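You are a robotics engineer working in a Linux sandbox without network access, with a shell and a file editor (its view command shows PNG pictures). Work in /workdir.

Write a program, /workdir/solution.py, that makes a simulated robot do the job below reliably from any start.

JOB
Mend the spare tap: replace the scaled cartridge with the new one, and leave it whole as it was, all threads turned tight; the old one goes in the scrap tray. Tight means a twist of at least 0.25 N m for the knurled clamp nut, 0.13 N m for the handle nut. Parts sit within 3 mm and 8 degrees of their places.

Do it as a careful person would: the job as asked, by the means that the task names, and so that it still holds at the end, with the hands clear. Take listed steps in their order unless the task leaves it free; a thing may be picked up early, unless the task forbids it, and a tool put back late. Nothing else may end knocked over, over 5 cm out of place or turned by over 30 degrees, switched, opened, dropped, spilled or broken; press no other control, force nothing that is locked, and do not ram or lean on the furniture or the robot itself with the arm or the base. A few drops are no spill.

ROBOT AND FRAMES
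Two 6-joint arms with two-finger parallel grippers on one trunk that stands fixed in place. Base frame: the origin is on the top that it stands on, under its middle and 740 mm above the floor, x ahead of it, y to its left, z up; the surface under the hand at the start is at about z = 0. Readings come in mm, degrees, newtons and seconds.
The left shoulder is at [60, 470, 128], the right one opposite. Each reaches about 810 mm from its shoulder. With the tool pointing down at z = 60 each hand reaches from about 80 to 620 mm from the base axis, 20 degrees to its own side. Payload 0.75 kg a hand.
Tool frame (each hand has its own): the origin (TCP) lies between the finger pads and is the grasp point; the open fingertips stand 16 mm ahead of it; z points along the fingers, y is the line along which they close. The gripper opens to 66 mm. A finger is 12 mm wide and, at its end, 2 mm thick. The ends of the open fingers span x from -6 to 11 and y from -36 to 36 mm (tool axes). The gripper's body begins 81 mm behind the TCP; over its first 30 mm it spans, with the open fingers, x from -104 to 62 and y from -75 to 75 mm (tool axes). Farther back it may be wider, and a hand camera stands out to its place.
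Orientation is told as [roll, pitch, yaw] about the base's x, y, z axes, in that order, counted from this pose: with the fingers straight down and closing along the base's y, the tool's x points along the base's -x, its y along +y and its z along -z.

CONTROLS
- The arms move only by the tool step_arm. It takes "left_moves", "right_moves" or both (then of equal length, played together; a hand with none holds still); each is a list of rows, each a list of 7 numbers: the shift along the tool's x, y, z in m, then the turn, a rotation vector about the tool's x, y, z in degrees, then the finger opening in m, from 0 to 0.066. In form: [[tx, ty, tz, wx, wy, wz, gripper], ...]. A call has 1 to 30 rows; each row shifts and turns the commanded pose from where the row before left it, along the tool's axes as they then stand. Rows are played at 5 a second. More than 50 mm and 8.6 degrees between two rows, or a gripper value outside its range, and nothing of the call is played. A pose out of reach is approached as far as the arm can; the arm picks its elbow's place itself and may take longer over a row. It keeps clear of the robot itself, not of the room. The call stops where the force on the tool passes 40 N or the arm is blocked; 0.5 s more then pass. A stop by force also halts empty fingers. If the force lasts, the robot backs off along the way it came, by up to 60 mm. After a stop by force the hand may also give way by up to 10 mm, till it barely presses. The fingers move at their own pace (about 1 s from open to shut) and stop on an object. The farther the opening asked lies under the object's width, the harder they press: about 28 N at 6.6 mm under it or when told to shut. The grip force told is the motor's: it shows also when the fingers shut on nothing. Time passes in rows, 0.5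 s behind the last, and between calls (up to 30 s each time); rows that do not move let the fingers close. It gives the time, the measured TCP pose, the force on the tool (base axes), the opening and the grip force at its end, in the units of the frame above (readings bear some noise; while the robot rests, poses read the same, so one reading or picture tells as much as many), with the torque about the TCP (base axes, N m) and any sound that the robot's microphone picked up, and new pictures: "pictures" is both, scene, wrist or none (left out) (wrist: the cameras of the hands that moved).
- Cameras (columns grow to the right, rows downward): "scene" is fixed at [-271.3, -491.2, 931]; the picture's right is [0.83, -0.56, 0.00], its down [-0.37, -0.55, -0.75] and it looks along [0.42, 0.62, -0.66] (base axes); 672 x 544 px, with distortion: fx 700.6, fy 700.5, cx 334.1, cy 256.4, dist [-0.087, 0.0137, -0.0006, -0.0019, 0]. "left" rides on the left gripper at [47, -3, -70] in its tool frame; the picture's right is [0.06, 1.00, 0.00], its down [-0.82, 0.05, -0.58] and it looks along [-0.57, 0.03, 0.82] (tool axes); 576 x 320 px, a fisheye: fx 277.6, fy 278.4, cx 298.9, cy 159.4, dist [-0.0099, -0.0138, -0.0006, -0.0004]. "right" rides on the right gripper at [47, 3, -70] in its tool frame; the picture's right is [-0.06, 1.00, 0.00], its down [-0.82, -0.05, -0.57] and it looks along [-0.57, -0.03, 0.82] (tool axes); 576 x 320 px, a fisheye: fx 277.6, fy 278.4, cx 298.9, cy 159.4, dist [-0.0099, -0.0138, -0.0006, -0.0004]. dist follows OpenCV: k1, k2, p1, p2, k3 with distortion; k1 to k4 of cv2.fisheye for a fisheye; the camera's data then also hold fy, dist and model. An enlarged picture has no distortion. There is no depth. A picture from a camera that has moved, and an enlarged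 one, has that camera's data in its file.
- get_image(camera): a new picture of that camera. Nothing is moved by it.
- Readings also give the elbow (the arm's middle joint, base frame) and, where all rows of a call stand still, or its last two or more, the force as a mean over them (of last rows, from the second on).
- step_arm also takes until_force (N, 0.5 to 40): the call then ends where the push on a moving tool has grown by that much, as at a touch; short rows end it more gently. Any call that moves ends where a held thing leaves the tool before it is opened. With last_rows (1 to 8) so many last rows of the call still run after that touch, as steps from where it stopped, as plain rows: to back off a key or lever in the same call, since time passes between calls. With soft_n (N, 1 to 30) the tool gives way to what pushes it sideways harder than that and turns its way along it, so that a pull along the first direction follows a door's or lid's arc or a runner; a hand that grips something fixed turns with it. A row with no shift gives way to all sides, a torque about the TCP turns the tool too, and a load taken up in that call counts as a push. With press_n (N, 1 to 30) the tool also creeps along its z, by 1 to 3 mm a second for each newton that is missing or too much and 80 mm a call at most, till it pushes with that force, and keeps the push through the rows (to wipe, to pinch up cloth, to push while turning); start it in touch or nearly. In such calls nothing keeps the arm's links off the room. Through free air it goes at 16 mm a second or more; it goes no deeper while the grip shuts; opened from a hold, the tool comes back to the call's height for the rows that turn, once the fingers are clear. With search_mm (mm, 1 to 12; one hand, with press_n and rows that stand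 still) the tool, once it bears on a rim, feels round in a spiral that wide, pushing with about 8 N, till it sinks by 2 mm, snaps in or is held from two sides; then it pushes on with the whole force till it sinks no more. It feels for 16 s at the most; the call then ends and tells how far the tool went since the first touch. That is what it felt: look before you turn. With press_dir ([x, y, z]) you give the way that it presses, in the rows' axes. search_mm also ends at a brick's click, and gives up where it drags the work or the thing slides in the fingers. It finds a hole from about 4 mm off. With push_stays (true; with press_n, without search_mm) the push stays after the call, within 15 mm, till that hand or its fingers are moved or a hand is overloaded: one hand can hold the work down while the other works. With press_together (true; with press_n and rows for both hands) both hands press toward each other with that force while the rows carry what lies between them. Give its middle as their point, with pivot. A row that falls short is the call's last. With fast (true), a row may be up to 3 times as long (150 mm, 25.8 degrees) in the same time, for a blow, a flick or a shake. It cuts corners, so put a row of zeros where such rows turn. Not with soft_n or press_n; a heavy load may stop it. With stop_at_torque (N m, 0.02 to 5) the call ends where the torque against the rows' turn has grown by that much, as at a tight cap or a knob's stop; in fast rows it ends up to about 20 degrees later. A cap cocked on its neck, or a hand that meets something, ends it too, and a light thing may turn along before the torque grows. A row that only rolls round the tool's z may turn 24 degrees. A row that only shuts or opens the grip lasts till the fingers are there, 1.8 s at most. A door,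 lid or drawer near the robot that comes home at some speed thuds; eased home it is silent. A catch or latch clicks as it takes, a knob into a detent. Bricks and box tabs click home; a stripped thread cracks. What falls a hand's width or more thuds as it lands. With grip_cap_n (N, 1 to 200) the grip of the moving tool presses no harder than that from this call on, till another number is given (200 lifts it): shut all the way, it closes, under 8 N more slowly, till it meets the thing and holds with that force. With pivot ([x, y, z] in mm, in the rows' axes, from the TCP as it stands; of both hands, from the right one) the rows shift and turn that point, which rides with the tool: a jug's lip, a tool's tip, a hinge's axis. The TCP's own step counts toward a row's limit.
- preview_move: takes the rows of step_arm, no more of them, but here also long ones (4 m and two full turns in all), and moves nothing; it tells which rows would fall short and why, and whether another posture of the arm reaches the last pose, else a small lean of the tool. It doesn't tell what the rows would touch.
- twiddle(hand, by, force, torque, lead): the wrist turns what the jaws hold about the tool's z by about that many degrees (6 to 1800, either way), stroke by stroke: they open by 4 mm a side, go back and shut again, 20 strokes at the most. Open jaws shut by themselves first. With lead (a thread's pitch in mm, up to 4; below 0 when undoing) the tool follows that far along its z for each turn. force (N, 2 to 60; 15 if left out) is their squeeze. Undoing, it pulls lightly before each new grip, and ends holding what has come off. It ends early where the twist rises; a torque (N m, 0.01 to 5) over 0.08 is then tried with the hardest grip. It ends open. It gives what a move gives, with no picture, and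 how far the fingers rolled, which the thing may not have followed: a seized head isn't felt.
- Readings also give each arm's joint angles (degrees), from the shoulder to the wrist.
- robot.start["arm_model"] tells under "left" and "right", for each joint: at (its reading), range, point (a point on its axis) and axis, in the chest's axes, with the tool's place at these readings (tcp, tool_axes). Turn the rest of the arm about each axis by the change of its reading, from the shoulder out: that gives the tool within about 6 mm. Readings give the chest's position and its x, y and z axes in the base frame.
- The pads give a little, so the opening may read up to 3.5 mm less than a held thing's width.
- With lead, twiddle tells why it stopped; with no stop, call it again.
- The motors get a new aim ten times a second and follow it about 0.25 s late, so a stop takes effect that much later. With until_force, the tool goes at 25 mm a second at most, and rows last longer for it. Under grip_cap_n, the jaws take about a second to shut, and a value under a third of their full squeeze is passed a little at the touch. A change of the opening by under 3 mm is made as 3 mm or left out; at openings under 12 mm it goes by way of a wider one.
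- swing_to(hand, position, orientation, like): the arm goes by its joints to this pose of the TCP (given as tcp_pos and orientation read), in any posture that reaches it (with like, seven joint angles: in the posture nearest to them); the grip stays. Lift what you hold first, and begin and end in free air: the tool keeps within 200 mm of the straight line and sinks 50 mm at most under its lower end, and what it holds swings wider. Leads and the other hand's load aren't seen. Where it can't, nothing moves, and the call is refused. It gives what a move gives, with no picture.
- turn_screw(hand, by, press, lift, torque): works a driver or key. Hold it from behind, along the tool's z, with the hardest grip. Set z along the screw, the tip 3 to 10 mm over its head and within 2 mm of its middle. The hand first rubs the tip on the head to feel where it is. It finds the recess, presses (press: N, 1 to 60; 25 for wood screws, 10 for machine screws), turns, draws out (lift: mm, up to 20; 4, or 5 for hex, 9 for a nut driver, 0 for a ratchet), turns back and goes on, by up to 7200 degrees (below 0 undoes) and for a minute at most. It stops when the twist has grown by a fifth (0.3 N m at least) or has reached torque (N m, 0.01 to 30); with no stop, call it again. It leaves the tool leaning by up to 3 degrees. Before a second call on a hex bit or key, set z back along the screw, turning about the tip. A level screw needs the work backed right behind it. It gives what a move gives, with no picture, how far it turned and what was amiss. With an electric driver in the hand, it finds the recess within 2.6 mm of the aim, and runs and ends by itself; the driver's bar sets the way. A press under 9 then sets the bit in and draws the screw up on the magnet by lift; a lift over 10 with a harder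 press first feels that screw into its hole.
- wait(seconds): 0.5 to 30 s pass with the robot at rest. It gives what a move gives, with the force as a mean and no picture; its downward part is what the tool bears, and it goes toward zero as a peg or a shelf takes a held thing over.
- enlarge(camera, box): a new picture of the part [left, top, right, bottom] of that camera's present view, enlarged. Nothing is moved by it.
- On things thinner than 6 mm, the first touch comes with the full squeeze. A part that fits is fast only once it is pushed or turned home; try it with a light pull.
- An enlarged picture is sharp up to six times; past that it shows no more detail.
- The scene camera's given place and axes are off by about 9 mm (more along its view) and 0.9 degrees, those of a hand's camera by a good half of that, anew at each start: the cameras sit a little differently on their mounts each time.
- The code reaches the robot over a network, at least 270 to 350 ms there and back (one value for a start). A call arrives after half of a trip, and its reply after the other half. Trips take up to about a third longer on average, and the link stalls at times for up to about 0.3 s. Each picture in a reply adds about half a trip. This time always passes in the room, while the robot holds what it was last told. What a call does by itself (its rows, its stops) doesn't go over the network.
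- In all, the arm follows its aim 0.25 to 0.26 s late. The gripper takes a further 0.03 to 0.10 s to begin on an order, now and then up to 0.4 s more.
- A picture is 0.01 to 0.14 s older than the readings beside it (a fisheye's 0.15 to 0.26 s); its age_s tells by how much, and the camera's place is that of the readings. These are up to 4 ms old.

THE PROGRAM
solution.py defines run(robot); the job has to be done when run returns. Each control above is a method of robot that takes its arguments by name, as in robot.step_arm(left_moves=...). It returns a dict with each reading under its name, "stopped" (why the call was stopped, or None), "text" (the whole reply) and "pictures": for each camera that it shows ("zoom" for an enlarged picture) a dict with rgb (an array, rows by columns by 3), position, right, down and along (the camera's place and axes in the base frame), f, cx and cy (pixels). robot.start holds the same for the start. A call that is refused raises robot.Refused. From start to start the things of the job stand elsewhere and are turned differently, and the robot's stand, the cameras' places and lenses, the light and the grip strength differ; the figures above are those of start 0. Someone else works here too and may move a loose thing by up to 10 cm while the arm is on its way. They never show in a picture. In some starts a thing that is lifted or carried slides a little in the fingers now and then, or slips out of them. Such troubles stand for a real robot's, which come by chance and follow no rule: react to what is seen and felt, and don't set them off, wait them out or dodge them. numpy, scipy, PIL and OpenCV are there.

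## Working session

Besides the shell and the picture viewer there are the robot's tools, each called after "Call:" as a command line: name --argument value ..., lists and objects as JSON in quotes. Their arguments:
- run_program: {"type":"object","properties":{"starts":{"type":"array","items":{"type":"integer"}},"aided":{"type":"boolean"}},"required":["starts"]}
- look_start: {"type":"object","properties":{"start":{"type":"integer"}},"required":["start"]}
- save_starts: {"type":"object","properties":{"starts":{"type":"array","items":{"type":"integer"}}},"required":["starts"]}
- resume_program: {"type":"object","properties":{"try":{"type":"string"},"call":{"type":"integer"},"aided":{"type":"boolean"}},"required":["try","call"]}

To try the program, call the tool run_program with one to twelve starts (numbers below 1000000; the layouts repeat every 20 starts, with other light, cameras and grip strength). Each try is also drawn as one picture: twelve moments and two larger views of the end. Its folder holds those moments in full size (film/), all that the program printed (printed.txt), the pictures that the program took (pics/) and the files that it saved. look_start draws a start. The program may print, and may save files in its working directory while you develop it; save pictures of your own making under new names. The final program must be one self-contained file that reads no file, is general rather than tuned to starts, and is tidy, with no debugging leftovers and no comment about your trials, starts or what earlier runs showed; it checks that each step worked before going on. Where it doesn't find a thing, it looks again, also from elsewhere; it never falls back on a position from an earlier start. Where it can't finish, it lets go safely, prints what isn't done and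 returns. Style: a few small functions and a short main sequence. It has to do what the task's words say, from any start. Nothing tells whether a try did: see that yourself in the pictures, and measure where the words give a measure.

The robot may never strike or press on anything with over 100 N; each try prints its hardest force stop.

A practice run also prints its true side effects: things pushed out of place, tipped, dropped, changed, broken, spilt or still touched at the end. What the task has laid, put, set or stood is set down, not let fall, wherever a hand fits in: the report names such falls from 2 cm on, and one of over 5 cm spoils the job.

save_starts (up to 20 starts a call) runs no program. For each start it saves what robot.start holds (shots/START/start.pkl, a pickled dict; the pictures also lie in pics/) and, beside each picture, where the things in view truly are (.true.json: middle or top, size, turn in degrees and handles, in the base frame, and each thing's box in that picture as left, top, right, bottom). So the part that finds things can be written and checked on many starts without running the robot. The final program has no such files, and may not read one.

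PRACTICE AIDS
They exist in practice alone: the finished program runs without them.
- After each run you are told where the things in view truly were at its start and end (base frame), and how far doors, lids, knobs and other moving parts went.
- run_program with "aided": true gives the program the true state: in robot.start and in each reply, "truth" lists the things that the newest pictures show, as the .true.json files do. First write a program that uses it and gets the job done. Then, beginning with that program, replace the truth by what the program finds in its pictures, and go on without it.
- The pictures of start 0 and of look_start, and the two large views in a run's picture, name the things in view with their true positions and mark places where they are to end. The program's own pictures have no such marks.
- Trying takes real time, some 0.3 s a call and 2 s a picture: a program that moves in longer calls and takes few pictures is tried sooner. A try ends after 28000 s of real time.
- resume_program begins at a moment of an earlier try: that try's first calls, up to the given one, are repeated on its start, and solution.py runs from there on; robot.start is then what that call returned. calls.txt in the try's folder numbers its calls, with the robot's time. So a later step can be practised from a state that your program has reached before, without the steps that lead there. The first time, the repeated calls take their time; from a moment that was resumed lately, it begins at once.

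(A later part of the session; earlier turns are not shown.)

```bash
cd /workdir; cat dev/c8_table.py dev/c9_job.py
```

```text
# ---------------------------------------------------------------- finding things on the table

RED, BLUE = 2, 221
TRAY_FLOOR, TRAY_RIM = 4.0, 22.0
NEAR_MAST = 170.0
LOOKOUTS = ((-50, -20, 330, -90, 12), (-50, -20, 330, -90, 32), (-80, 40, 280, -90, 0), (-20, -100, 280, -130, 10),
            (-110, -60, 300, -50, 15), (-90, 0, 280, 0, -10), (-70, 100, 280, 90, 0), (-20, 290, 280, 0, 0),
            (70, 150, 280, -90, 0), (50, 0, 280, -90, 0))


def look_round(arm, tap):
    for lookout in LOOKOUTS:
        arm.travel(arm.within_reach(tap.pose @ hanging(*lookout)), CARRY)
        yield arm.look()


def coloured(view, hue):
    colours = cv2.cvtColor(cv2.GaussianBlur(view.rgb, (0, 0), 0.7), cv2.COLOR_RGB2HSV_FULL).astype(float)
    return ((abs(wrap(colours[..., 0] * 360 / 256 - hue)) < 12) & (colours[..., 1] > 90) & (colours[..., 2] > 25)).astype(np.uint8)


def changed(tap, view, before):
    """Where the wood, the tray or the slab looks unlike an earlier view from nearly the same pose; soft shadows don't count."""
    pixels = np.indices(view.rgb.shape[1::-1]).T
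    ground = view.on_level(pixels.reshape(-1, 2), 15).reshape(*pixels.shape[:2], 3)
    then, near = sample(tones(before), before.project(ground)), np.ones((3, 3))
    now, was = (image @ np.float32([[0.8, 0.8, 0.8], [6, 0, -6], [10, -10, 0]]).T for image in (tones(view), then))
    unlike = np.maximum(now - cv2.dilate(was, near), cv2.erode(was, near) - now).max(axis=2) > 1
    reddish = cv2.erode(np.uint8((then[..., 0] > then[..., 2] + 0.3) & (then[..., 0] > 3.9)), near) > 0
    off = abs(apply(inv(tap.pose), ground)[..., :2] - [0, 20])
    return np.uint8(unlike & (reddish | (off < [80, 110]).all(axis=2)) & (off < [300, 400]).all(axis=2))


def without(view, mask, things):
    """A mask, cleared of the silhouettes of things, each given by its points."""
    hidden = np.zeros_like(mask)
    for points in things:
        if apply(inv(view.pose), points)[:, 2].min() > 0:
            cv2.fillConvexPoly(hidden, cv2.convexHull(view.project(points).astype(np.int32)), 1)
    return mask * (cv2.dilate(hidden, np.ones((7, 7))) == 0)


def patches(view, mask, z):
    """The hulls, on the level z, of the patches of a mask."""
    mask = cv2.morphologyEx(mask, cv2.MORPH_CLOSE, np.ones((5, 5)))
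    lines = [line[:, 0] for line in cv2.findContours(mask, cv2.RETR_EXTERNAL, cv2.CHAIN_APPROX_NONE)[0] if len(line) > 8]
    return [cv2.convexHull(view.on_level(line, z)[:, :2].astype(np.float32))[:, 0] for line in lines]


def small_things(view, mask):
    """The places of a mask's patches that are near and about as large as a part."""
    places = [frame(*(hull.min(axis=0) + hull.max(axis=0)) / 2) for hull in patches(view, mask, 18) if 200 < cv2.contourArea(hull) < 9000]
    sights = [apply(inv(view.pose), place[:3, 3]) for place in places]
    return [place for place, sight in zip(places, sights) if norm(sight) < 600 and norm(sight[:2]) < sight[2]]


def tray_place(view):
    """The place in the scrap tray that lies farthest from its rim, or None."""
    for rim in patches(view, coloured(view, RED), TRAY_RIM):
        if 5000 < cv2.contourArea(rim) < 17000:
            places = rim.mean(axis=0) + np.mgrid[-40:41:2, -40:41:2].reshape(2, -1).T
            depth = np.array([cv2.pointPolygonTest(rim, tuple(place), True) for place in places])
            if depth.max() > 34:
                return frame(*places[depth > depth.max() - 2].mean(axis=0), TRAY_FLOOR)


def find_tray(arm, tap):
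    for view in look_round(arm, tap):
        tap.tray = tray_place(view)
        if tap.tray is not None:
            return
    raise Trouble("the scrap tray was not found")


def survey(arm, tap):
    """Looks at the table all round the tap, and notes the parts, the tray and the new cartridge."""
    for part in (*COVERS, OLD):
        part.pose = tap.pose @ frame(z=part.seat)
    for view in look_round(arm, tap):
        tap.survey.append(view)
        if tap.tray is None:
            tap.tray = tray_place(view)
        if NEW.pose is None:
            fits = [NEW.fit([picture_of(arm, NEW, place)], place, place, [20, 20, 0, 0, 0, 180], [5, 5, 1, 0.1, 0.1, 5])
                    for place in small_things(view, coloured(view, BLUE))]
            NEW.pose = max([(None, 0.45), *fits], key=lambda fit: fit[1])[0]


def views_of(arm, tap, place):
    """Wide and enlarged views of a place from two sides, on which the tap does not hide it."""
    toward = bearing(tap.pose[:2, 3] - place[:2, 3])
    tools = [overlooking(place[:2, 3], CARRY, toward + turn) for turn in (60, -60, 0, 120, -120, 180)]
    for tool in [tool for tool in tools if room(tap, DOME, tool, np.eye(4)) >= 1 and arm.reaches(tool)][:2]:
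        arm.travel(tool, CARRY)
        yield arm.look(), arm.zoom_on(apply(place, circle(65, 15)), margin=0)


def recognise(tap, part, place, wide, close):
    """The resting pose near a place that fits these views of a part best, and its share on edges."""
    x, y, _ = apply(inv(tap.pose), place[:3, 3])
    levels = [0] * bool(abs(x) > 55 or abs(y - 20) > 85) + [SLAB_TOP] * bool(abs(x) < 85 and abs(y - 20) < 115)
    outline, fits = part.whole if part is HANDLE else part.round, []
    for level, rest in itertools.product(levels, part.rests):
        turns = part is HANDLE or lean(rest) > 45
        for yaw in range(0, 360 if turns else 1, 45):
            about = raised(place, level + 12)
            pose, _ = fit_outline(wide, outline, raised(place, level) @ frame(rz=yaw) @ rest, about,
                                  [24, 24, 0, 0, 0, 22 * turns], [3, 3, 0.1, 0.1, 0.1, 5 * turns + 0.01], count=2)
            about = frame(*(pose @ part.middle)[:3, 3])
            fits.append(fit_outline(close, outline, pose, about, [2, 2, 0, 0, 0, 0], [3, 3, 1.5, 2, 2, 5 * turns + 0.01], count=1))
    pose, share = max(fits, key=lambda fit: fit[1])
    return part.fit(close, pose, frame(*(pose @ part.middle)[:3, 3]), [0, 0, 0, 0, 0, 45], [1] * 6) if part in (OLD, NEW) else (pose, share)


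def suspects(arm, tap, part):
    """Places where a lost part may lie, as the table has changed there since the survey; the nearest come first."""
    last, tried = (tap.pose if part.pose is None else part.pose)[:2, 3], [tap.pose[:2, 3]]
    known = [apply(other.pose, other.points) for other in PARTS if other is not part and other.pose is not None]
    known.append(apply(tap.pose, np.concatenate([circle(24, SLAB_TOP), circle(28, 140), circle(17, 183)])[:, 0]))
    for before in sorted(tap.survey, key=lambda view: norm(view.on_level([(288, 70)], 0)[0, :2] - last)):
        arm.travel(arm.pose_at(before.joints), CARRY)
        view = arm.look()
        mask = changed(tap, view, before) | coloured(view, BLUE) * (part is NEW)
        for place in sorted(small_things(view, without(view, mask, known)), key=lambda place: norm(place[:2, 3] - last)):
            if norm(tried - place[:2, 3], axis=1).min() > 15:
                tried.append(place[:2, 3])
                yield place


def search(arm, tap, part):
    """The pose of a part that has fallen or been moved: on the tap, or anywhere round it."""
    pose = seen_on_tap(arm, tap, part) if tap.bears(part) else None
    if pose is not None:
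        return pose
    for place in suspects(arm, tap, part):
        views = list(views_of(arm, tap, place))
        pose, share = recognise(tap, part, place, *zip(*views)) if views else (None, 0)
        if share > 0.5:
            return pose
    raise Trouble(f"the {part.name} was not found")


# ---------------------------------------------------------------- taking a part from the table

def hover(arm, part, pose, grasp):
    """Holds the open hand short of a grasp and measures the part anew; gives the view."""
    arm.travel(pose @ grasp @ SHORT, CARRY)
    view = picture_of(arm, part, pose)
    for span in (6, 20):
        found, share = part.fit([view], pose, frame(*(pose @ part.middle)[:3, 3]), [span, span, 0, 0, 0, 45], [3, 3, 1, 1, 1, 5])
        if share > 0.45:
            part.pose = found
            return view
    raise Trouble(f"the {part.name} is not where it was")


def lug_side(view, pose):
    """The quarter turn at which a cartridge's lug shows blue beside its body, or None."""
    blue = coloured(view, BLUE).astype(np.float32)
    body = view.project(apply(pose, np.r_[circle(16, 0), circle(16, 31.1)][:, 0]))
    cv2.fillConvexPoly(blue, cv2.convexHull(body.astype(np.int32)), 0)
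    lug = np.mgrid[-2:3:2, 17:19, 23:32:2].reshape(3, 1, -1).T
    shares = {turn: sample(blue, view.project(apply(pose @ frame(rz=turn), lug))).mean() for turn in (0, 90, 180, 270)}
    return max(shares, key=shares.get) if max(shares.values()) > 0.3 else None


def find_lug(arm, tap, part):
    """Looks at a standing cartridge from several sides till its lug shows; tells whether it did."""
    for turn in (90, 0, -90, 180, 45, -45):
        for pose, grasp in usable(arm, tap, part, turned(part, part.grasp, [turn])):
            quarter = lug_side(hover(arm, part, pose, grasp), part.pose)
            if quarter is not None:
                part.pose = part.pose @ frame(rz=quarter)
                return True
    return False


def approach(arm, tap, part, wanted):
    """Brings the hand short of a grasp of a resting part; gives the grasp, and the pose to set the part down in or None."""
    if part is NEW and (norm(part.pose[:2, 3]) < NEAR_MAST or not find_lug(arm, tap, part)):
        wanted = None
    for _ in range(4):
        pose, grasp, place = way_up(arm, tap, part, wanted)
        hover(arm, part, pose, grasp)
        if abs(difference(part.pose, pose)).max() < 6:
            return grasp, place
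    raise Trouble(f"the {part.name} does not lie still")


def pick_up(arm, tap, part, wanted):
    """Takes a part from the table by the wanted grasp; if it lies badly for that, it is first set down better."""
    if part.pose is None:
        part.pose = search(arm, tap, part)
    for _ in range(5):
        grasp, place = approach(arm, tap, part, wanted)
        arm.grip(part.width + SLACK)
        arm.move(part.pose @ grasp @ SHORT)
        close_on(arm, part, part.pose, grasp)
        arm.move(raised(arm.pose, 30), 8)
        check_hold(arm, part)
        if place is None:
            return
        set_down(arm, tap, part, place)
    raise Trouble(f"the {part.name} could not be taken")


# ---------------------------------------------------------------- the job

def remove(arm, tap, part):
    """Takes a part off the tap and stands it on the table."""
    if tap.bears(part):
        take_off(arm, tap, part, part.grasp)
        park(arm, tap, part)


def scrap(arm, tap, part):
    """Takes the old cartridge out and stands it in the scrap tray, leaning the hand the more the farther that is."""
    def standing():
        return tap.tray @ frame(rz=arm.outward(tap.tray) - heading(inv(part.held)))
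    if tap.tray is None:
        find_tray(arm, tap)
    if norm((part.pose @ part.middle - tap.tray)[:2, 3]) < 35:
        return
    pitch = np.clip((norm(tap.tray[:2, 3] - arm.shoulder) - 520) / 3.5, 20, 45)
    (take_off if tap.bears(part) else pick_up)(arm, tap, part, part.leaning(-60, pitch))
    short = frame(*-(3.5 * pitch - 10) * direction(arm.outward(tap.tray)), 100)
    arm.travel(arm.within_reach(short @ standing() @ inv(part.held)), CARRY)
    tap.tray = tray_place(arm.look())
    if tap.tray is None:
        raise Trouble("the scrap tray is not where it was")
    set_down(arm, tap, part, standing())


def refit(arm, tap, part):
    """Puts a part on the tap, makes it fast and checks that it is home."""
    if tap.bears(part) and above_seat(tap, part) > part.loose + 3:
        remove(arm, tap, part)
    if not tap.bears(part):
        pick_up(arm, tap, part, part.grasp)
        put_on(arm, tap, part)
    if part.thread:
        screw_on(arm, tap, part)
    if part is DOME:
        press_home(arm, tap, part)
    withdraw(arm, 215 - arm.pose[2, 3])
    pose = seen_on_tap(arm, tap, part)
    if pose is not None:
        part.pose = pose
    if pose is None or above_seat(tap, part) > 3:
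        raise Trouble(f"the {part.name} is not home")


def empty_hand(arm, tap, part):
    """Raises the hand after a mishap. A part that it holds and that comes along is parked; tells whether it was."""
    kept = holds(arm, part) and loosen(arm)
    if not kept:
        release(arm, part)
    arm.move(arm.within_reach(raised(arm.pose, max(0, CARRY - arm.pose[2, 3]))), 8)
    if kept:
        park(arm, tap, part)
    arm.grip(OPEN)
    return kept


def attempt(step, arm, tap, part):
    """Does a step; after a mishap it finds the part again and starts the step anew. Tells whether it got done."""
    for tries in range(6):
        try:
            if tries and not empty_hand(arm, tap, part):
                part.pose = search(arm, tap, part)
            step(arm, tap, part)
            return True
        except (Trouble, arm.robot.Refused) as trouble:
            print(f"Mishap: {trouble}.")
    return False


def find_tap(arm):
    """Finds the tap, calibrates the arm on it and surveys the table; gives the tap or None."""
    for _ in range(3):
        try:
            tap = Tap(arm)
            survey(arm, tap)
            return tap
        except (Trouble, arm.robot.Refused) as trouble:
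            print(f"Mishap: {trouble}.")


def run(robot):
    steps = [(remove, part) for part in COVERS] + [(scrap, OLD)] + [(refit, part) for part in (NEW, *COVERS[::-1])]
    arm = Arm(robot)
    tap = find_tap(arm)
    while tap and steps and attempt(steps[0][0], arm, tap, steps[0][1]):
        steps.pop(0)
    if tap and steps:
        with contextlib.suppress(Trouble, robot.Refused):
            empty_hand(arm, tap, steps[0][1])
    print("Not done: " + ", ".join(f"{step.__name__} the {part.name}" for step, part in steps) + "." if steps else "Done.")
```

```bash
cd /workdir; cat dev/c6_tap.py dev/c5_parts.py
```

```text
# ---------------------------------------------------------------- finding the tap

FINGER = ([(12.42, 11.46, -5), (8.29, 1.94, 16)], [(8.29, -0.11, 16), (-1.65, -0.11, 16), (-12.56, 2.96, -15)])


def overlooking(place, height, yaw):
    """The tool pose from which the hand camera has a free view of a place on the table."""
    return hanging(*place - direction(yaw) * (0.33 * height - 22), height, yaw)


def look_down(arm, place):
    arm.travel(arm.within_reach(overlooking(place, 270, arm.outward(frame(*place)))), 270)
    return arm.look()


def fit_mount(arm):
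    """Corrects the camera's mount by the outline of the open fingers; tells whether that worked."""
    view = arm.zoom([175, 55, 435, 315])
    view.pose = arm.mount
    finger = np.concatenate([polyline(chain) for chain in FINGER]) + [0, arm.width / 2, 0]
    fingers, share = fit_outline([view], lambda _: np.concatenate([finger, finger * [1, -1, 1]]), np.eye(4), np.eye(4),
                                 [10, 10, 10, 0, 0, 0], [4, 4, 4, 0.3, 0.3, 0.6])
    if share > 0.6:
        arm.mount = inv(fingers) @ arm.mount
    return share > 0.6


def find_slab(arm):
    for place in ((280, 220), (280, 400), (280, 40), (430, 220), (130, 150)):
        middle = Slab(place).middle(look_down(arm, np.array(place, float)))
        if middle is not None:
            return Slab(middle).middle(look_down(arm, middle))


def circle_round(arm, middle):
    """Views of a place from many sides, heights and leans."""
    for yaw, height, pitch in ((0, 290, 0), (50, 245, -12), (100, 285, 8), (75, 240, 0), (20, 240, 10),
                               (-20, 250, -15), (-60, 290, -5), (-100, 245, 0), (-130, 270, -12)):
        back = 40 + np.tan(np.radians(pitch)) * (height - 60)
        arm.move(arm.within_reach(hanging(*middle - direction(yaw) * back, height, yaw, pitch)), rest=2)
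        yield arm.look()


class Tap:
    """The tap's pose: the origin on the table under its axis, y along the spout. Its slab keeps it up to date.

    survey holds views of the table round it as it was at first, tray the place of the scrap tray,
    and strays the spots where something unknown was felt.
    """

    def __init__(self, arm):
        self.arm, self.drift, self.survey, self.tray, self.strays = arm, np.eye(4), [], None, []
        middle = find_slab(arm)
        if middle is None:
            raise Trouble("the tap was not found")
        if not fit_mount(arm):
            raise Trouble("the fingers were not seen")
        self.slab, views = Slab(middle), list(circle_round(arm, middle))
        self.slab.calibrate(arm, views)
        guess = frame(*middle)
        self.on_slab, _ = TAP_ON_SLAB.fit(views, guess, guess @ frame(z=140), [70, 70, 0, 0, 0, 180], [5, 5, 1, 0.1, 0.1, 5])
        views = [self.close_up(yaw) for yaw in (-90, 0, 90)]
        self.on_slab, share = WHOLE_TAP.fit(views, self.on_slab, self.on_slab @ frame(z=140), [2, 2, 0, 0, 0, 0],
                                            [3, 3, 1, 0.02, 0.02, 0.05])
        if share < 0.35:
            raise Trouble("the tap was not recognised")

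    @property
    def pose(self):
        return self.drift @ self.on_slab

    def bears(self, part):
        """Tells whether a part is known to be on the tap's axis."""
        return part.held is None and part.pose is not None and norm(part.pose[:2, 3] - self.pose[:2, 3]) < 25

    def close_up(self, yaw):
        self.arm.move(self.pose @ hanging(0, 0, 225, yaw), rest=2)
        self.sight()
        view = self.arm.zoom_on(apply(self.pose, np.concatenate([circle(28, 110), circle(30, 183)])))
        view.pose = inv(self.drift) @ view.pose
        return view

    def sight(self):
        """Takes the tap's pose anew from where the hand is."""
        view = self.arm.look()
        camera = self.slab.locate(view.lens, inv(self.drift) @ view.pose)
        if camera is None:
            raise Trouble("the tap's slab is not where it was")
        self.drift = view.pose @ inv(camera)
        return self.pose


# ---------------------------------------------------------------- the parts of the tap

class Part(Shape):
    """A part, with its origin under its foot.

    seat and mouth: how high the foot is on the tap when home, and when it first meets its guide.
    tips and yaw: how far above the foot, and from which side, the fingertips take it to fit it.
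    spot: where its middle waits, and its yaw there, in the tap's frame.
    thread: its pitch, its length and the twist that makes it tight.
    tilts: the turns about x and y with which it can rest on the table, upright first.
    juts: blocks round what stands out beyond the barrel that is grasped.
    pose is where it was last known to be, and held its pose in the tool's frame while it is in the fingers.
    """

    def __init__(self, name, shape, seat, mouth, tips, spot, yaw=90, thread=None, tilts=((0, 0), (0, 90), (0, 180)), juts=()):
        super().__init__(*shape)
        self.name, self.seat, self.mouth, self.tips, self.spot, self.thread = name, seat, mouth, tips, spot, thread
        self.width = 2 * max(radius for radius, foot, top in self.barrels if foot < tips < top)
        self.loose = thread[1] if thread else 0
        self.grasp = hanging(0, 0, tips + TIPS, yaw)
        self.juts, self.blocks = list(juts), [((0, 0, 0), (0, 0, self.height), self.radius), *juts]
        self.points = np.concatenate([self.round(np.array([0, 0, 900])), circle(self.radius, 0), *map(polyline, self.key)])[:, 0]
        self.middle = frame(*(self.points.min(axis=0) + self.points.max(axis=0)) / 2)
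        turned = [frame(rx=rx) @ frame(ry=ry) @ inv(self.middle) for rx, ry in tilts]
        self.rests = [raised(pose, -apply(pose, self.points)[:, 2].min()) for pose in turned]
        self.pose = self.held = None

    def leaning(self, yaw, pitch):
        """A grasp with the fingers leaning from the part's axis toward the bearing yaw."""
        return hanging(0, 0, self.tips + 3, yaw, pitch) @ frame(x=-3 * abs(np.sin(np.radians(pitch))), z=3 - TIPS)


def bar(half_width, near, far, z):
    return [(-half_width, near, z), (-half_width, far, z), (half_width, far, z), (half_width, near, z)]


def square(half_width, near, far, z):
    return bar(half_width, near, far, z) + [(-half_width, near, z)]


LUG = [bar(3.4, 15, 19, 31.1)] + [[(x, 19, 21), (x, 19, 31.1)] for x in (-3.4, 3.4)]
STEM = [square(4.2, -4.2, 4.2, 68.7)] + [[(x, y, 49.4), (x, y, 68.7)] for x in (-4.2, 4.2) for y in (-4.2, 4.2)]
CARTRIDGE = [(14.8, 1.2, 31.1), (10.4, 31.1, 47.4), (2.5, 68.7, 80.8)], [(9, 49.4), (1.4, 82)], LUG + STEM
HANDLE_NUT = Part("handle nut", ([(10.8, 0, 10.9), (10.55, 10.9, 15.9)], [(8.6, 18), (2.5, 0)]), 165.3, 174, 6.5, (12, 290, -90),
                  thread=(1.0, 3.2, 0.13))
HANDLE = Part("handle", ([(17, 0, 21)], [(16, 22), (2.7, 22)], [bar(7.7, 19, 82, 19)]), 143.3, 160.7, 7, (63, 230, -145),
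              tilts=((-8, 0), (-6, 90), (-6, -90), (-1, 180)), juts=[((-7.7, 17, 9), (7.7, 84, 21), 0)])
DOME = Part("dome cover", ([(27.25, 0, 47.7)], [(23.75, 51.2), (11.8, 51.2), (25, 0)]), 92, 128, 26, (48, 330, -90))
RING = Part("stop ring", ([(16.9, 0, 10.3)], [(11.1, 10.3), (11.1, 0)]), 127.4, 141, 3.5, (-18, 246, -90), tilts=[(0, 0)])
CLAMP_NUT = Part("clamp nut", ([(23.7, 0, 20.3)], [(22.7, 21.3), (11, 21.3), (20.3, 0)]), 106.2, 124, 9, (-18, 330, -90),
                 thread=(1.5, 5.1, 0.25))
OLD, NEW = (Part(name, CARTRIDGE, 92, 117, 35.5, (-130, 0, 0), yaw=-90, tilts=((0, 0), (0, 90)),
                 juts=[((0, 0, 0), (0, 0, 31), 14.8)])
            for name in ("old cartridge", "new cartridge"))
COVERS = (HANDLE_NUT, HANDLE, DOME, RING, CLAMP_NUT)
PARTS = (*COVERS, OLD, NEW)
WHOLE_TAP = Shape([(27.25, 92, 139.7), (17, 143.3, 164.3), (10.8, 165.3, 181.2)], [(23.75, 143.2), (16, 165.3), (8.6, 183.3)],
                  [bar(7.7, 19, 82, 162.3)])
TAP_ON_SLAB = Shape(WHOLE_TAP.barrels, WHOLE_TAP.rims, WHOLE_TAP.key + [square(70, -80, 120, SLAB_TOP)])
```

```bash
cd /workdir; cat dev/c1_geometry.py dev/c3_edges.py; cat dev/off.py dev/dbg.py dev/tr.py dev/e10.py
```

```text
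import contextlib
import itertools

import cv2
import numpy as np
from numpy.linalg import inv, norm
from scipy.optimize import least_squares
from scipy.spatial.transform import Rotation


class Trouble(Exception):
    """A step did not work."""


# ---------------------------------------------------------------- geometry (mm, degrees)

DOWN = np.diag([-1.0, 1.0, -1.0, 1.0])


def frame(x=0.0, y=0.0, z=0.0, rx=0.0, ry=0.0, rz=0.0):
    """The 4 x 4 pose with this shift and this rotation vector."""
    pose = np.eye(4)
    pose[:3, :3] = cv2.Rodrigues(np.radians([rx, ry, rz]))[0]
    pose[:3, 3] = x, y, z
    return pose


def raised(pose, height):
    return frame(z=height) @ pose


def numbers(pose):
    """The shift and the rotation vector of a pose."""
    return np.r_[pose[:3, 3], Rotation.from_matrix(pose[:3, :3]).as_rotvec(degrees=True)]


def difference(pose, other):
    """The shift and the rotation vector that lead from the other pose to this one, in the base's axes."""
    return np.r_[pose[:3, 3] - other[:3, 3], numbers(pose @ inv(other))[3:]]


def from_axes(axes, origin):
    pose = np.eye(4)
    pose[:3, :3] = Rotation.from_matrix(np.array(axes, float).T).as_matrix()
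    pose[:3, 3] = origin
    return pose


def apply(pose, points):
    return np.asarray(points, float) @ pose[:3, :3].T + pose[:3, 3]


def bearing(vector):
    return np.degrees(np.arctan2(vector[1], vector[0]))


def direction(angle):
    return np.array([np.cos(np.radians(angle)), np.sin(np.radians(angle))])


def heading(pose):
    return wrap(bearing(pose[:2, 1]) - 90)


def lean(pose):
    return np.degrees(np.arccos(min(1.0, abs(pose[2, 2]))))


def wrap(angle, period=360.0):
    return (angle + period / 2) % period - period / 2


def hanging(x, y, z, yaw=0.0, pitch=0.0):
    """The tool pose with the fingers down, or pitched toward the bearing yaw, which the hand camera faces."""
    return frame(x, y, z, rz=yaw) @ DOWN @ frame(ry=-pitch)


class View:
    """A picture of the hand camera (a fisheye, or an enlargement without distortion) and the camera's pose."""

    def __init__(self, picture, pose=None, joints=None):
        self.rgb, self.lens, self.joints = picture.get("rgb"), picture, joints
        self.pose = from_axes([picture[k] for k in ("right", "down", "along")], picture["position"]) if pose is None else pose
        self.focal = np.array([picture["f"], picture.get("fy", picture["f"])])
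        self.centre = np.array([picture["cx"], picture["cy"]])

    def project(self, points, pose=None):
        local = apply(inv(self.pose if pose is None else pose), points)
        flat, depth = local[..., :2], local[..., 2:]
        if "dist" in self.lens:
            off = norm(flat, axis=-1, keepdims=True) + 1e-9
            angle = np.arctan2(off, depth)
            flat = flat / off * angle * np.polyval([*self.lens["dist"][::-1], 1], np.minimum(angle, 1.5) ** 2)
        else:
            flat = flat / np.maximum(depth, 1e-3)
        return flat * self.focal + self.centre

    def scale(self, place):
        """Pixels per mm at the origin of a pose."""
        return self.focal[0] / norm(place[:3, 3] - self.pose[:3, 3])

    def sights(self, pixels):
        """The directions of pixels in the camera's own axes."""
        flat = ((np.asarray(pixels, float) - self.centre) / self.focal).reshape(-1, 1, 2)
        if "dist" in self.lens:
            flat = cv2.fisheye.undistortPoints(flat, np.eye(3), np.array(self.lens["dist"], float))
        return np.c_[flat[:, 0], np.ones(len(flat))]

    def on_level(self, pixels, z):
        return meet_level(self.pose, self.sights(pixels), z)

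    def plan(self, corner, size, z, step):
        """The picture as a plan of the level z; rows run along y."""
        x, y = np.meshgrid(corner[0] + step * np.arange(size[0]), corner[1] + step * np.arange(size[1]))
        pixels = self.project(np.dstack([x, y, np.full(x.shape, float(z))])).astype(np.float32)
        return cv2.remap(self.rgb, pixels[..., 0], pixels[..., 1], cv2.INTER_CUBIC)


def meet_level(camera, sights, z):
    rays = sights @ camera[:3, :3].T
    return camera[:3, 3] + rays * ((z - camera[2, 3]) / rays[:, 2:])


# ---------------------------------------------------------------- fitting outlines to pictures

def polyline(corners, spacing=0.7):
    """Short pieces (first point, second point) along a chain of corners."""
    pieces = []
    for a, b in zip(np.array(corners, float)[:-1], np.array(corners, float)[1:]):
        count = int(norm(b - a) / spacing) + 1
        points = a + (b - a) * (np.arange(count)[:, None] + 0.5) / count
        pieces.append(np.stack([points, points + (b - a) / norm(b - a) * 0.05], axis=1))
    return np.concatenate(pieces)


def circle(radius, z):
    angles = np.linspace(0, 2 * np.pi, int(5 * radius) + 10, endpoint=False)[:, None] + [0, 0.002]
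    return np.dstack([radius * np.cos(angles), radius * np.sin(angles), np.full(angles.shape, float(z))])


def sample(image, pixels):
    pixels = pixels.astype(np.float32)
    return cv2.remap(image, pixels[..., 0], pixels[..., 1], cv2.INTER_LINEAR, borderMode=cv2.BORDER_REPLICATE)


def across(view, pieces):
    """Where pieces of an outline lie in a picture, their normals there, and which of them are in it."""
    ends = view.project(pieces)
    pixels, along = ends[..., 0, :], ends[..., 1, :] - ends[..., 0, :]
    normals = along[..., ::-1] * [1, -1] / (norm(along, axis=-1, keepdims=True) + 1e-9)
    return pixels, normals, ((pixels > 3) & (pixels < np.array(view.rgb.shape[1::-1]) - 4)).all(axis=-1)


def tones(view):
    if not hasattr(view, "tones"):
        view.tones = cv2.GaussianBlur(np.log(view.rgb.astype(np.float32) + 12), (0, 0), 1.0)
    return view.tones


def nearest_edges(view, pieces, reach):
    """For each piece, the strongest edge within reach pixels: its place, its normal and a weight from 0 to 1."""
    pixels, normals, inside = across(view, pieces)
    steps = np.arange(-reach - 1, reach + 1.1, 0.5)
    line = pixels[:, None] + steps[:, None] * normals[:, None]
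    side = normals[:, None, ::-1] * [1, -1]
    profile = sum(sample(tones(view), line + shift * side) for shift in (-1.5, 0, 1.5)) / 3
    slope = norm(profile[:, 2:] - profile[:, :-2], axis=2)
    left, mid, right = slope[:, :-2], slope[:, 1:-1], slope[:, 2:]
    peak = (mid >= left) & (mid > right)
    best = (np.minimum(mid, 0.15) * peak * np.exp(-0.5 * (steps[2:-2] / (0.7 * reach)) ** 2)).argmax(axis=1)
    left, mid, right, peak = (a[np.arange(len(best)), best] for a in (left, mid, right, peak))
    shift = steps[2:-2][best] + np.clip(0.25 * (right - left) / (2 * mid - left - right + 1e-9), -0.5, 0.5)
    return pixels + shift[:, None] * normals, normals, inside * peak * np.clip((mid - 0.012) / 0.05, 0, 1)


def fit_edges(views, outlines, about, guess, spread):
    """Moves each view's outline, given in the frame about, onto edges; gives the six numbers and the share on edges."""
    guess = found = np.array(guess, float)
    prior = np.diag(np.array(spread, float) ** -2)

    def misses(values):
        return np.concatenate([((view.project(apply(about @ frame(*values), outline[:, 0])) - pixels) * normals).sum(axis=1)
                               for view, outline, (pixels, normals, _) in zip(views, outlines, edges)])
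    scale = views[0].scale(about)
    close = max(1.2, 0.25 * scale)
    for reach in np.geomspace(np.clip(1.6 * scale, 3, 14), 2 * close, 4).round():
        edges = [nearest_edges(view, apply(about @ frame(*found), outline), reach) for view, outline in zip(views, outlines)]
        weights = np.concatenate([edge[2] for edge in edges])
        for _ in range(4):
            miss = misses(found)
            slopes = np.array([(misses(found + step) - miss) / 0.02 for step in 0.02 * np.eye(6)]).T
            trust = weights / (1 + (miss / (0.3 * reach)) ** 2) ** 2 / 8
            found = found - np.linalg.solve(slopes.T @ (trust[:, None] * slopes) + prior,
                                            slopes.T @ (trust * miss) + prior @ (found - guess))
    return found, np.mean(weights * (abs(misses(found)) < close))


def best_guesses(views, outlines, about, spans, count):
    """Tries a grid of six numbers within spans; gives the few, well apart, whose outlines run best along edges."""
    step = max(1.0, 2.2 / views[0].scale(about))
    steps = step * np.r_[1, 1, 1, [np.degrees(1 / norm(outlines[0], axis=2).max())] * 3]
    ranges = [np.arange(-(span // size), span // size + 1) * size for span, size in zip(spans, steps)]
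    grid = np.stack(np.meshgrid(*ranges), axis=-1).reshape(-1, 6)
    scores = np.zeros(len(grid))
    for view, outline in zip(views, outlines):
        gx, gy = cv2.Sobel(tones(view), -1, 1, 0) / 8, cv2.Sobel(tones(view), -1, 0, 1) / 8
        xx, yy, xy = (gx * gx).sum(axis=2), (gy * gy).sum(axis=2), (gx * gy).sum(axis=2)
        field = np.dstack([xx - yy, 2 * xy]) / (xx + yy + 0.015 ** 2)[..., None]
        field = cv2.GaussianBlur(field, (0, 0), 0.3 * step * view.scale(about))
        outline = outline[::len(outline) // 120 + 1]
        for chunk in np.array_split(np.arange(len(grid)), len(grid) // 2000 + 1):
            turns = Rotation.from_rotvec(grid[chunk, 3:], degrees=True).as_matrix()
            pieces = np.einsum("gij,pej->gpei", turns, outline) + grid[chunk, None, None, :3]
            pixels, normals, inside = across(view, apply(about, pieces))
            along = sample(field, pixels) * np.dstack([normals[..., 0] ** 2 - normals[..., 1] ** 2, 2 * normals.prod(axis=2)])
            scores[chunk] += (along.sum(axis=2) * inside).mean(axis=1)
    best = []
    while len(best) < count and scores.max() > -np.inf:
        best.append(grid[scores.argmax()])
        scores[(abs(grid - best[-1]) < 2.5 * steps).all(axis=1)] = -np.inf
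    return best


def fit_outline(views, outline, guess, about, spans, spread, count=4):
    """The pose near guess at which outline(eye) fits the views best, and its share on edges.

    The search reaches as far as spans along and round the axes of the frame about; spread tells how free each is.
    """
    outlines = [apply(inv(about) @ guess, outline(apply(inv(guess), view.pose[:3, 3]))) for view in views]
    starts = [np.zeros(6)] + (best_guesses(views, outlines, about, spans, count) if any(spans) else [])
    fits = [fit_edges(views, outlines, about, start, spread) for start in starts]
    found, share = max(fits, key=lambda fit: fit[1] + 0.03 * (fit is fits[0]))
    return about @ frame(*found) @ inv(about) @ guess, share


class Shape:
    """A turned shape: barrels (radius, foot, top), further rims (radius, z), and the lines of a key that points to +y."""

    def __init__(self, barrels, rims, key=()):
        self.barrels, self.rims, self.key = barrels, rims, key
        self.radius, self.height = barrels[0][0], max(z for _, z in rims)

    def seen(self, pieces, eye):
        """The pieces that no barrel hides from the point eye."""
        points, rays = pieces[:, 0].T, (eye - pieces[:, 0]).T + 1e-9
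        nearest = -(points[:2] * rays[:2]).sum(axis=0) / (rays[:2] ** 2).sum(axis=0)
        hidden = np.zeros(len(pieces), bool)
        for radius, foot, top in self.barrels:
            enters, leaves = np.sort(([[foot + 0.2], [top - 0.2]] - points[2]) / rays[2], axis=0).clip(0, 1)
            hidden |= (enters < leaves) & (norm(points[:2] + nearest.clip(enters, leaves) * rays[:2], axis=0) < radius - 0.15)
        return pieces[~hidden]

    def round(self, eye):
        """The round part of the outline, as seen from the point eye."""
        pieces = [circle(*rim) for rim in self.rims]
        for radius, foot, top in self.barrels:
            pieces += [circle(radius, foot), circle(radius, top)]
            if norm(eye[:2]) > 1.5 * radius:
                for side in (-1, 1):
                    x, y = radius * direction(bearing(eye) + side * np.degrees(np.arccos(radius / norm(eye[:2]))))
                    pieces.append(polyline([(x, y, foot), (x, y, top)], 1.3))
        return self.seen(np.concatenate(pieces), eye)

    def keyed(self, _):
        return np.concatenate([polyline(chain) for chain in self.key])

    def whole(self, eye):
        return np.concatenate([self.round(eye), self.seen(self.keyed(eye), eye)]) if self.key else self.round(eye)

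    def fit(self, views, guess, about, spans, spread):
        """Fits the body first, then turns the key into place; gives the pose and the share on edges."""
        body = self.round if spans[5] > 20 else self.whole
        pose, share = fit_outline(views, body, guess, about, [*spans[:5], 0], [*spread[:5], 0.01])
        if self.key and spans[5]:
            axis = pose @ frame(z=self.barrels[0][2])
            pose, _ = fit_outline(views, self.keyed, pose, axis, [0] * 5 + [spans[5]], [0.01] * 5 + [10])
            pose, share = fit_outline(views, self.whole, pose, pose @ inv(guess) @ about, [0] * 6, spread)
        return pose, share
import sys,pickle,glob,os
ns={}
src=''.join(open(f).read() for f in sorted(glob.glob('/workdir/dev/c[0-9]*_*.py')))
exec(compile(src,'core','exec'),globals())
np.set_printoptions(precision=2, suppress=True, linewidth=160)
def unplain(v):
    if isinstance(v,tuple) and len(v)==4 and isinstance(v[0],str) and v[0]=='View': return View(v[1],v[2],v[3])
    if isinstance(v,list): return [unplain(x) for x in v]
    return v
def load(run):
    st,log,K=pickle.load(open(f'/workdir/runs/{run}/log.pkl','rb')); return st,log,{k:unplain(v) for k,v in K.items()}
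def save(name,im): cv2.imwrite(f'/workdir/tmp/{name}.png',im[...,::-1] if im.ndim==3 else im)
class Fake:
    def __init__(s,st): s.start=st
def tile(ims,n=3,size=None):
    if size: ims=[cv2.resize(i,(size,int(i.shape[0]*size/i.shape[1])),interpolation=cv2.INTER_AREA) for i in ims]
    h=max(i.shape[0] for i in ims); w=max(i.shape[1] for i in ims)
    out=np.zeros((h*((len(ims)+n-1)//n),w*n,3),np.uint8)
    for k,i in enumerate(ims): out[k//n*h:k//n*h+i.shape[0],k%n*w:k%n*w+i.shape[1]]=i
    return out
def field(v):
    if not hasattr(v,'fld'):
        s=tones(v); gx,gy=cv2.Sobel(s,-1,1,0)/8,cv2.Sobel(s,-1,0,1)/8
        xx,yy,xy=(gx*gx).sum(2),(gy*gy).sum(2),(gx*gy).sum(2)
        v.fld=np.dstack([xx-yy,2*xy])/(xx+yy+0.02**2)[...,None]
    return v.fld
def circ(r,z,n=90):
    t=np.linspace(0,2*np.pi,n,endpoint=False)[:,None]+[0,0.002]
    return np.dstack([r*np.cos(t),r*np.sin(t),np.full(t.shape,float(z))])
def cscore(V,T,r,z):
    s=0
    for v in V:
        p,n,ins=across(v,apply(T,circ(r,z))); d=np.c_[n[:,0]**2-n[:,1]**2,2*n[:,0]*n[:,1]]
        s+=np.mean((sample(field(v),p[None])[0]*d).sum(1)*ins)
    return s/len(V)
def peaks(V,T,rs,zs,n=12):
    S=np.array([[cscore(V,T,r,z) for r in rs] for z in zs]).astype(np.float32)
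    m=(S==cv2.dilate(S,np.ones((7,5))))
    out=sorted([(round(float(S[i,j]),2),round(float(rs[j]),2),round(float(zs[i]),2)) for i,j in zip(*np.nonzero(m))],reverse=True)[:n]
    return out,S
def draw(v,pieces,col=(0,255,0),im=None):
    im=v.rgb.copy() if im is None else im
    for p in v.project(pieces[:,0]):
        if abs(p).max()<5000: im[max(0,int(round(p[1]))):int(round(p[1]))+1,max(0,int(round(p[0]))):int(round(p[0]))+1]=col; cv2.circle(im,tuple(int(round(c)) for c in p),1,col,-1)
    return im
def overlay(v,shape,pose,col=(0,255,0)):
    im=v.rgb.copy()
    for p in v.project(apply(pose,shape.whole(apply(inv(pose),v.pose[:3,3])))[:,0]):
        if abs(p).max()<5000: cv2.circle(im,tuple(int(round(c)) for c in p),1,col,-1)
    return im
def fits(run):
    out=[]
    for name,vs,guess,about,spans,spread,pose,share in pickle.load(open(glob.glob(f'/workdir/runs/{run}*/fits.pkl')[0],'rb')):
        out.append(dict(name=name,views=[View({**v[1],'rgb':cv2.imdecode(v[1]['rgb'],1)},v[2],v[3]) for v in vs],guess=guess,about=about,spans=spans,spread=spread,pose=pose,share=share))
    return out
import pickle, sys, traceback, time, functools
np.set_printoptions(precision=2, suppress=True, linewidth=170)
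KEEP={}; SHOTS=[]; G={}
class Spy:
    def __init__(s,robot): s.r=robot; s.start=robot.start; s.Refused=robot.Refused; s.n=0; s.log=[]; s.t=0
    def __getattr__(s,name):
        f=getattr(s.r,name)
        def g(**k):
            r=f(**k); s.n+=1; s.t=r.get('t',s.t)
            s.log.append((name,k,{a:b for a,b in r.items() if a not in('pictures','text')}))
            if r.get('truth'): G.setdefault('truth',{}).update({t['name']:t for t in r['truth']})
            extra=[l for l in r['text'].split('\n') if l and not l.startswith(('t:','left_','right_','chest','pictures')) and 'joints allow' not in l and 'of its own' not in l and l!='taken' and 'so far' not in l]
            if extra: print('  #',s.n,name,extra)
            return r
        return g
def state(a,tag,ref=None):
    p=a.pose if ref is None else inv(ref)@a.pose
    print(tag,'n',a.robot.n,'p',p[:3,3],'tilt',numbers(frame(rz=-heading(p))@p@DOWN)[3:5],'yaw %.1f'%heading(p),'F',a.force,'M',a.moment,'w',a.width,'dz %.2f'%(a.pose[2,3]-a.planned[2,3]))
def tell(a,*names):
    for t in a.robot.get_image(camera='scene').get('truth',[]):
        if any(n in t['name'] for n in names): print('   truth',{k:v for k,v in t.items() if k not in('box','size')})
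def short(v):
    if isinstance(v,np.ndarray) and v.shape==(4,4): return str(numbers(v))
    if isinstance(v,tuple): return '('+', '.join(short(x) for x in v)+')'
    if isinstance(v,(float,np.floating)): return '%.2f'%v
    if isinstance(v,Shape): return getattr(v,'name','tap')
    if isinstance(v,(View,Arm,Tap,Slab,list,dict)) or callable(v) or type(v).__name__=='Job': return '.'
    return str(v)
def trace(owner,name,args=True):
    f=owner[name] if isinstance(owner,dict) else getattr(owner,name)
    def g(*a,**k):
        G['d']=G.get('d',0)+1
        try: r=f(*a,**k)
        except Exception as e: print(' '*G['d']+name,'RAISES',repr(e),'n',G['spy'].n); raise
        finally: G['d']-=1
        print(' '*G['d']+name,*( [short(x) for x in a if short(x)!='.'] if args else []),'->',short(r),'n',G['spy'].n,'t %.0f'%G['spy'].t); sys.stdout.flush()
        return r
    if isinstance(owner,dict): owner[name]=g
    else: setattr(owner,name,g)
_fit=Shape.fit
def fit(self,views,guess,about,spans,spread):
    pose,share=_fit(self,views,guess,about,spans,spread)
    v=views[0]; im=v.rgb.copy()
    for p in v.project(apply(pose,self.whole(apply(inv(pose),v.pose[:3,3])))[:,0]):
        if abs(p).max()<5000: cv2.circle(im,tuple(int(round(c)) for c in p),1,(0,255,0),-1)
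    k=len(SHOTS); cv2.putText(im,'%d %s %.2f n%d'%(k,getattr(self,'name','tap'),share,G['spy'].n),(5,25),0,0.8,(255,255,0),2)
    cv2.imwrite('fit%03d.jpg'%k,im[...,::-1])
    SHOTS.append((getattr(self,'name','tap'),[('View',{**x.lens,'rgb':cv2.imencode('.png',x.rgb)[1]},x.pose,x.joints) for x in views],guess,about,spans,spread,pose,share))
    print(' '*G.get('d',0)+' fit',k,getattr(self,'name','tap'),'off',numbers(inv(about)@pose@inv(guess)@about),'share %.2f'%share)
    return pose,share
Shape.fit=fit
def plain(v):
    if isinstance(v,View): return ('View',v.lens,v.pose,v.joints)
    if isinstance(v,list): return [plain(x) for x in v]
    return v
def dev_run(robot,main):
    sys.stdout=open('out.txt','w'); G['truth']={}; spy=G['spy']=Spy(robot)
    try: main(spy)
    except Exception: traceback.print_exc(file=sys.stdout)
    finally:
        print('cpu',time.process_time())
        pickle.dump((robot.start,spy.log,{k:plain(v) for k,v in KEEP.items()}),open('log.pkl','wb')); pickle.dump(SHOTS,open('fits.pkl','wb')); sys.stdout.close(); sys.stdout=sys.__stdout__
def parts(): return {k:v for k,v in globals().items() if isinstance(v,Part)}
def keep_state(a,tap,tag):
    pickle.dump(dict(arm={k:v for k,v in a.__dict__.items() if k not in('robot','reply')},slab=tap.slab.__dict__,tap=(tap.drift,tap.on_slab,plain(tap.survey),tap.tray,tap.strays),
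        parts={k:{x:y for x,y in v.__dict__.items() if x in('pose','held')} for k,v in parts().items()}),open(f'state_{tag}.pkl','wb'))
    print('STATE',tag,'call',G.get('base',0)+a.robot.n)
def restore(robot,run,tag,base=0):
    S=pickle.load(open(f'/workdir/runs/{run}/state_{tag}.pkl','rb')); G['base']=base
    a=Arm.__new__(Arm); a.__dict__.update(S['arm']); a.robot=robot; a.note(robot.wait(seconds=0.5))
    tap=Tap.__new__(Tap); tap.arm=a; tap.slab=Slab.__new__(Slab); tap.slab.__dict__.update(S['slab']); tap.drift,tap.on_slab,V,tap.tray,tap.strays=S['tap']; tap.survey=[View(*v[1:]) for v in V]
    for k,v in S['parts'].items(): globals()[k].__dict__.update(v)
    return a,tap
def side(a,name,p,r=48):
    L=pickle.load(open('/workdir/shots/0/start.pkl','rb'))['pictures']['scene']
    q=apply(inv(View(L).pose),np.array(p,float)+[-10,-5,0]); c=q[:2]/q[2]*L['f']+[L['cx'],L['cy']]
    KEEP.setdefault(name,[]).append(View(a.robot.enlarge(camera='scene',box=[int(c[0]-r),int(c[1]-r),int(c[0]+r),int(c[1]+r)])['pictures']['zoom']))
def traces():
    for n in ('fit_mount','find_slab','survey','close_on','inspect','loosen','sink','set_down','take_off','find_tray','tray_place','way_up','find_lug','pick_up','put_on','seen_on_tap','lug_side','screw_on','press_home','recognise','search','empty_hand'): trace(globals(),n,n not in('close_on','sink','set_down','take_off','lug_side','way_up','pick_up'))
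    trace(Tap,'sight'); trace(Arm,'stir')
    r=Arm.roll
    def roll(a,angle,*x,**k):
        ok=r(a,angle,*x,**k); print('    roll %.1f'%angle,'Mz %.2f'%a.moment[2],'F',a.force,'w',a.width,'g',a.reply['left_grip_force'],'j7 %.1f'%a.joints[5]); return ok
    Arm.roll=roll
    rec=empty_hand
    def recover2(a,tap,part):
        G['tr']=G.get('tr',0)+1
        state(a,'TROUBLE',tap.pose); tell(a,'cartridge','nut','ring','dome','handle','tray','tap'); keep_state(a,tap,'trouble%d'%G['tr'])
        return rec(a,tap,part)
    globals()['empty_hand']=recover2
    att=attempt
    def attempt2(step,a,tap,part):
        if 'cal' not in G: G['cal']=1; KEEP['survey']=tap.survey; KEEP['T0']=tap.pose; print('offsets',a.offsets,'slab',tap.slab.height,len(tap.slab.patches),'NEW',NEW.pose is not None,'tray',tap.tray is not None); keep_state(a,tap,'cal')
        ok=att(step,a,tap,part); keep_state(a,tap,step.__name__+' '+part.name); return ok
    globals()['attempt']=attempt2
    ch=changed
    def changed2(tap,view,before):
        KEEP.setdefault('changed',[]).append([view,before]); return ch(tap,view,before)
    globals()['changed']=changed2
    rg=recognise
    def recognise2(tap,part,place,wide,close):
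        KEEP.setdefault('recognise',[]).append([part.name,tap.pose,place,list(wide),list(close)]); return rg(tap,part,place,wide,close)
    globals()['recognise']=recognise2
NAMES={'handle nut':'handle nut','handle':'tap handle','dome cover':'dome cover','stop ring':'stop ring','clamp nut':'clamp nut','old cartridge':'scaled cartridge','new cartridge':'new cartridge'}
def truth_of(a,part):
    for cam in ('scene','left'):
        for t in a.robot.get_image(camera=cam).get('truth',[]):
            if t['name'].endswith(NAMES[part.name]): return t
def rel_truth(a,tap,part,tag):
    t=truth_of(a,part)
    if t is None: print('TRUTH',tag,part.name,'not in view'); return None
    rel=np.array(t['centre'])-[*G['t0'][:2],0]; print('TRUTH',tag,part.name,rel,'tilt',t['tilt'],'yaw',t['yaw']); return rel,t
def believed(tap,part,tag):
    p=inv(tap.pose)@part.pose; print('MINE ',tag,part.name,(p@part.middle)[:3,3],'tilt %.0f'%np.degrees(np.arccos(p[2,2].clip(-1,1))),'yaw %.0f'%heading(p))
job=run
def main(robot):
    traces(); job(robot)
def run(robot): dev_run(robot,main)
```

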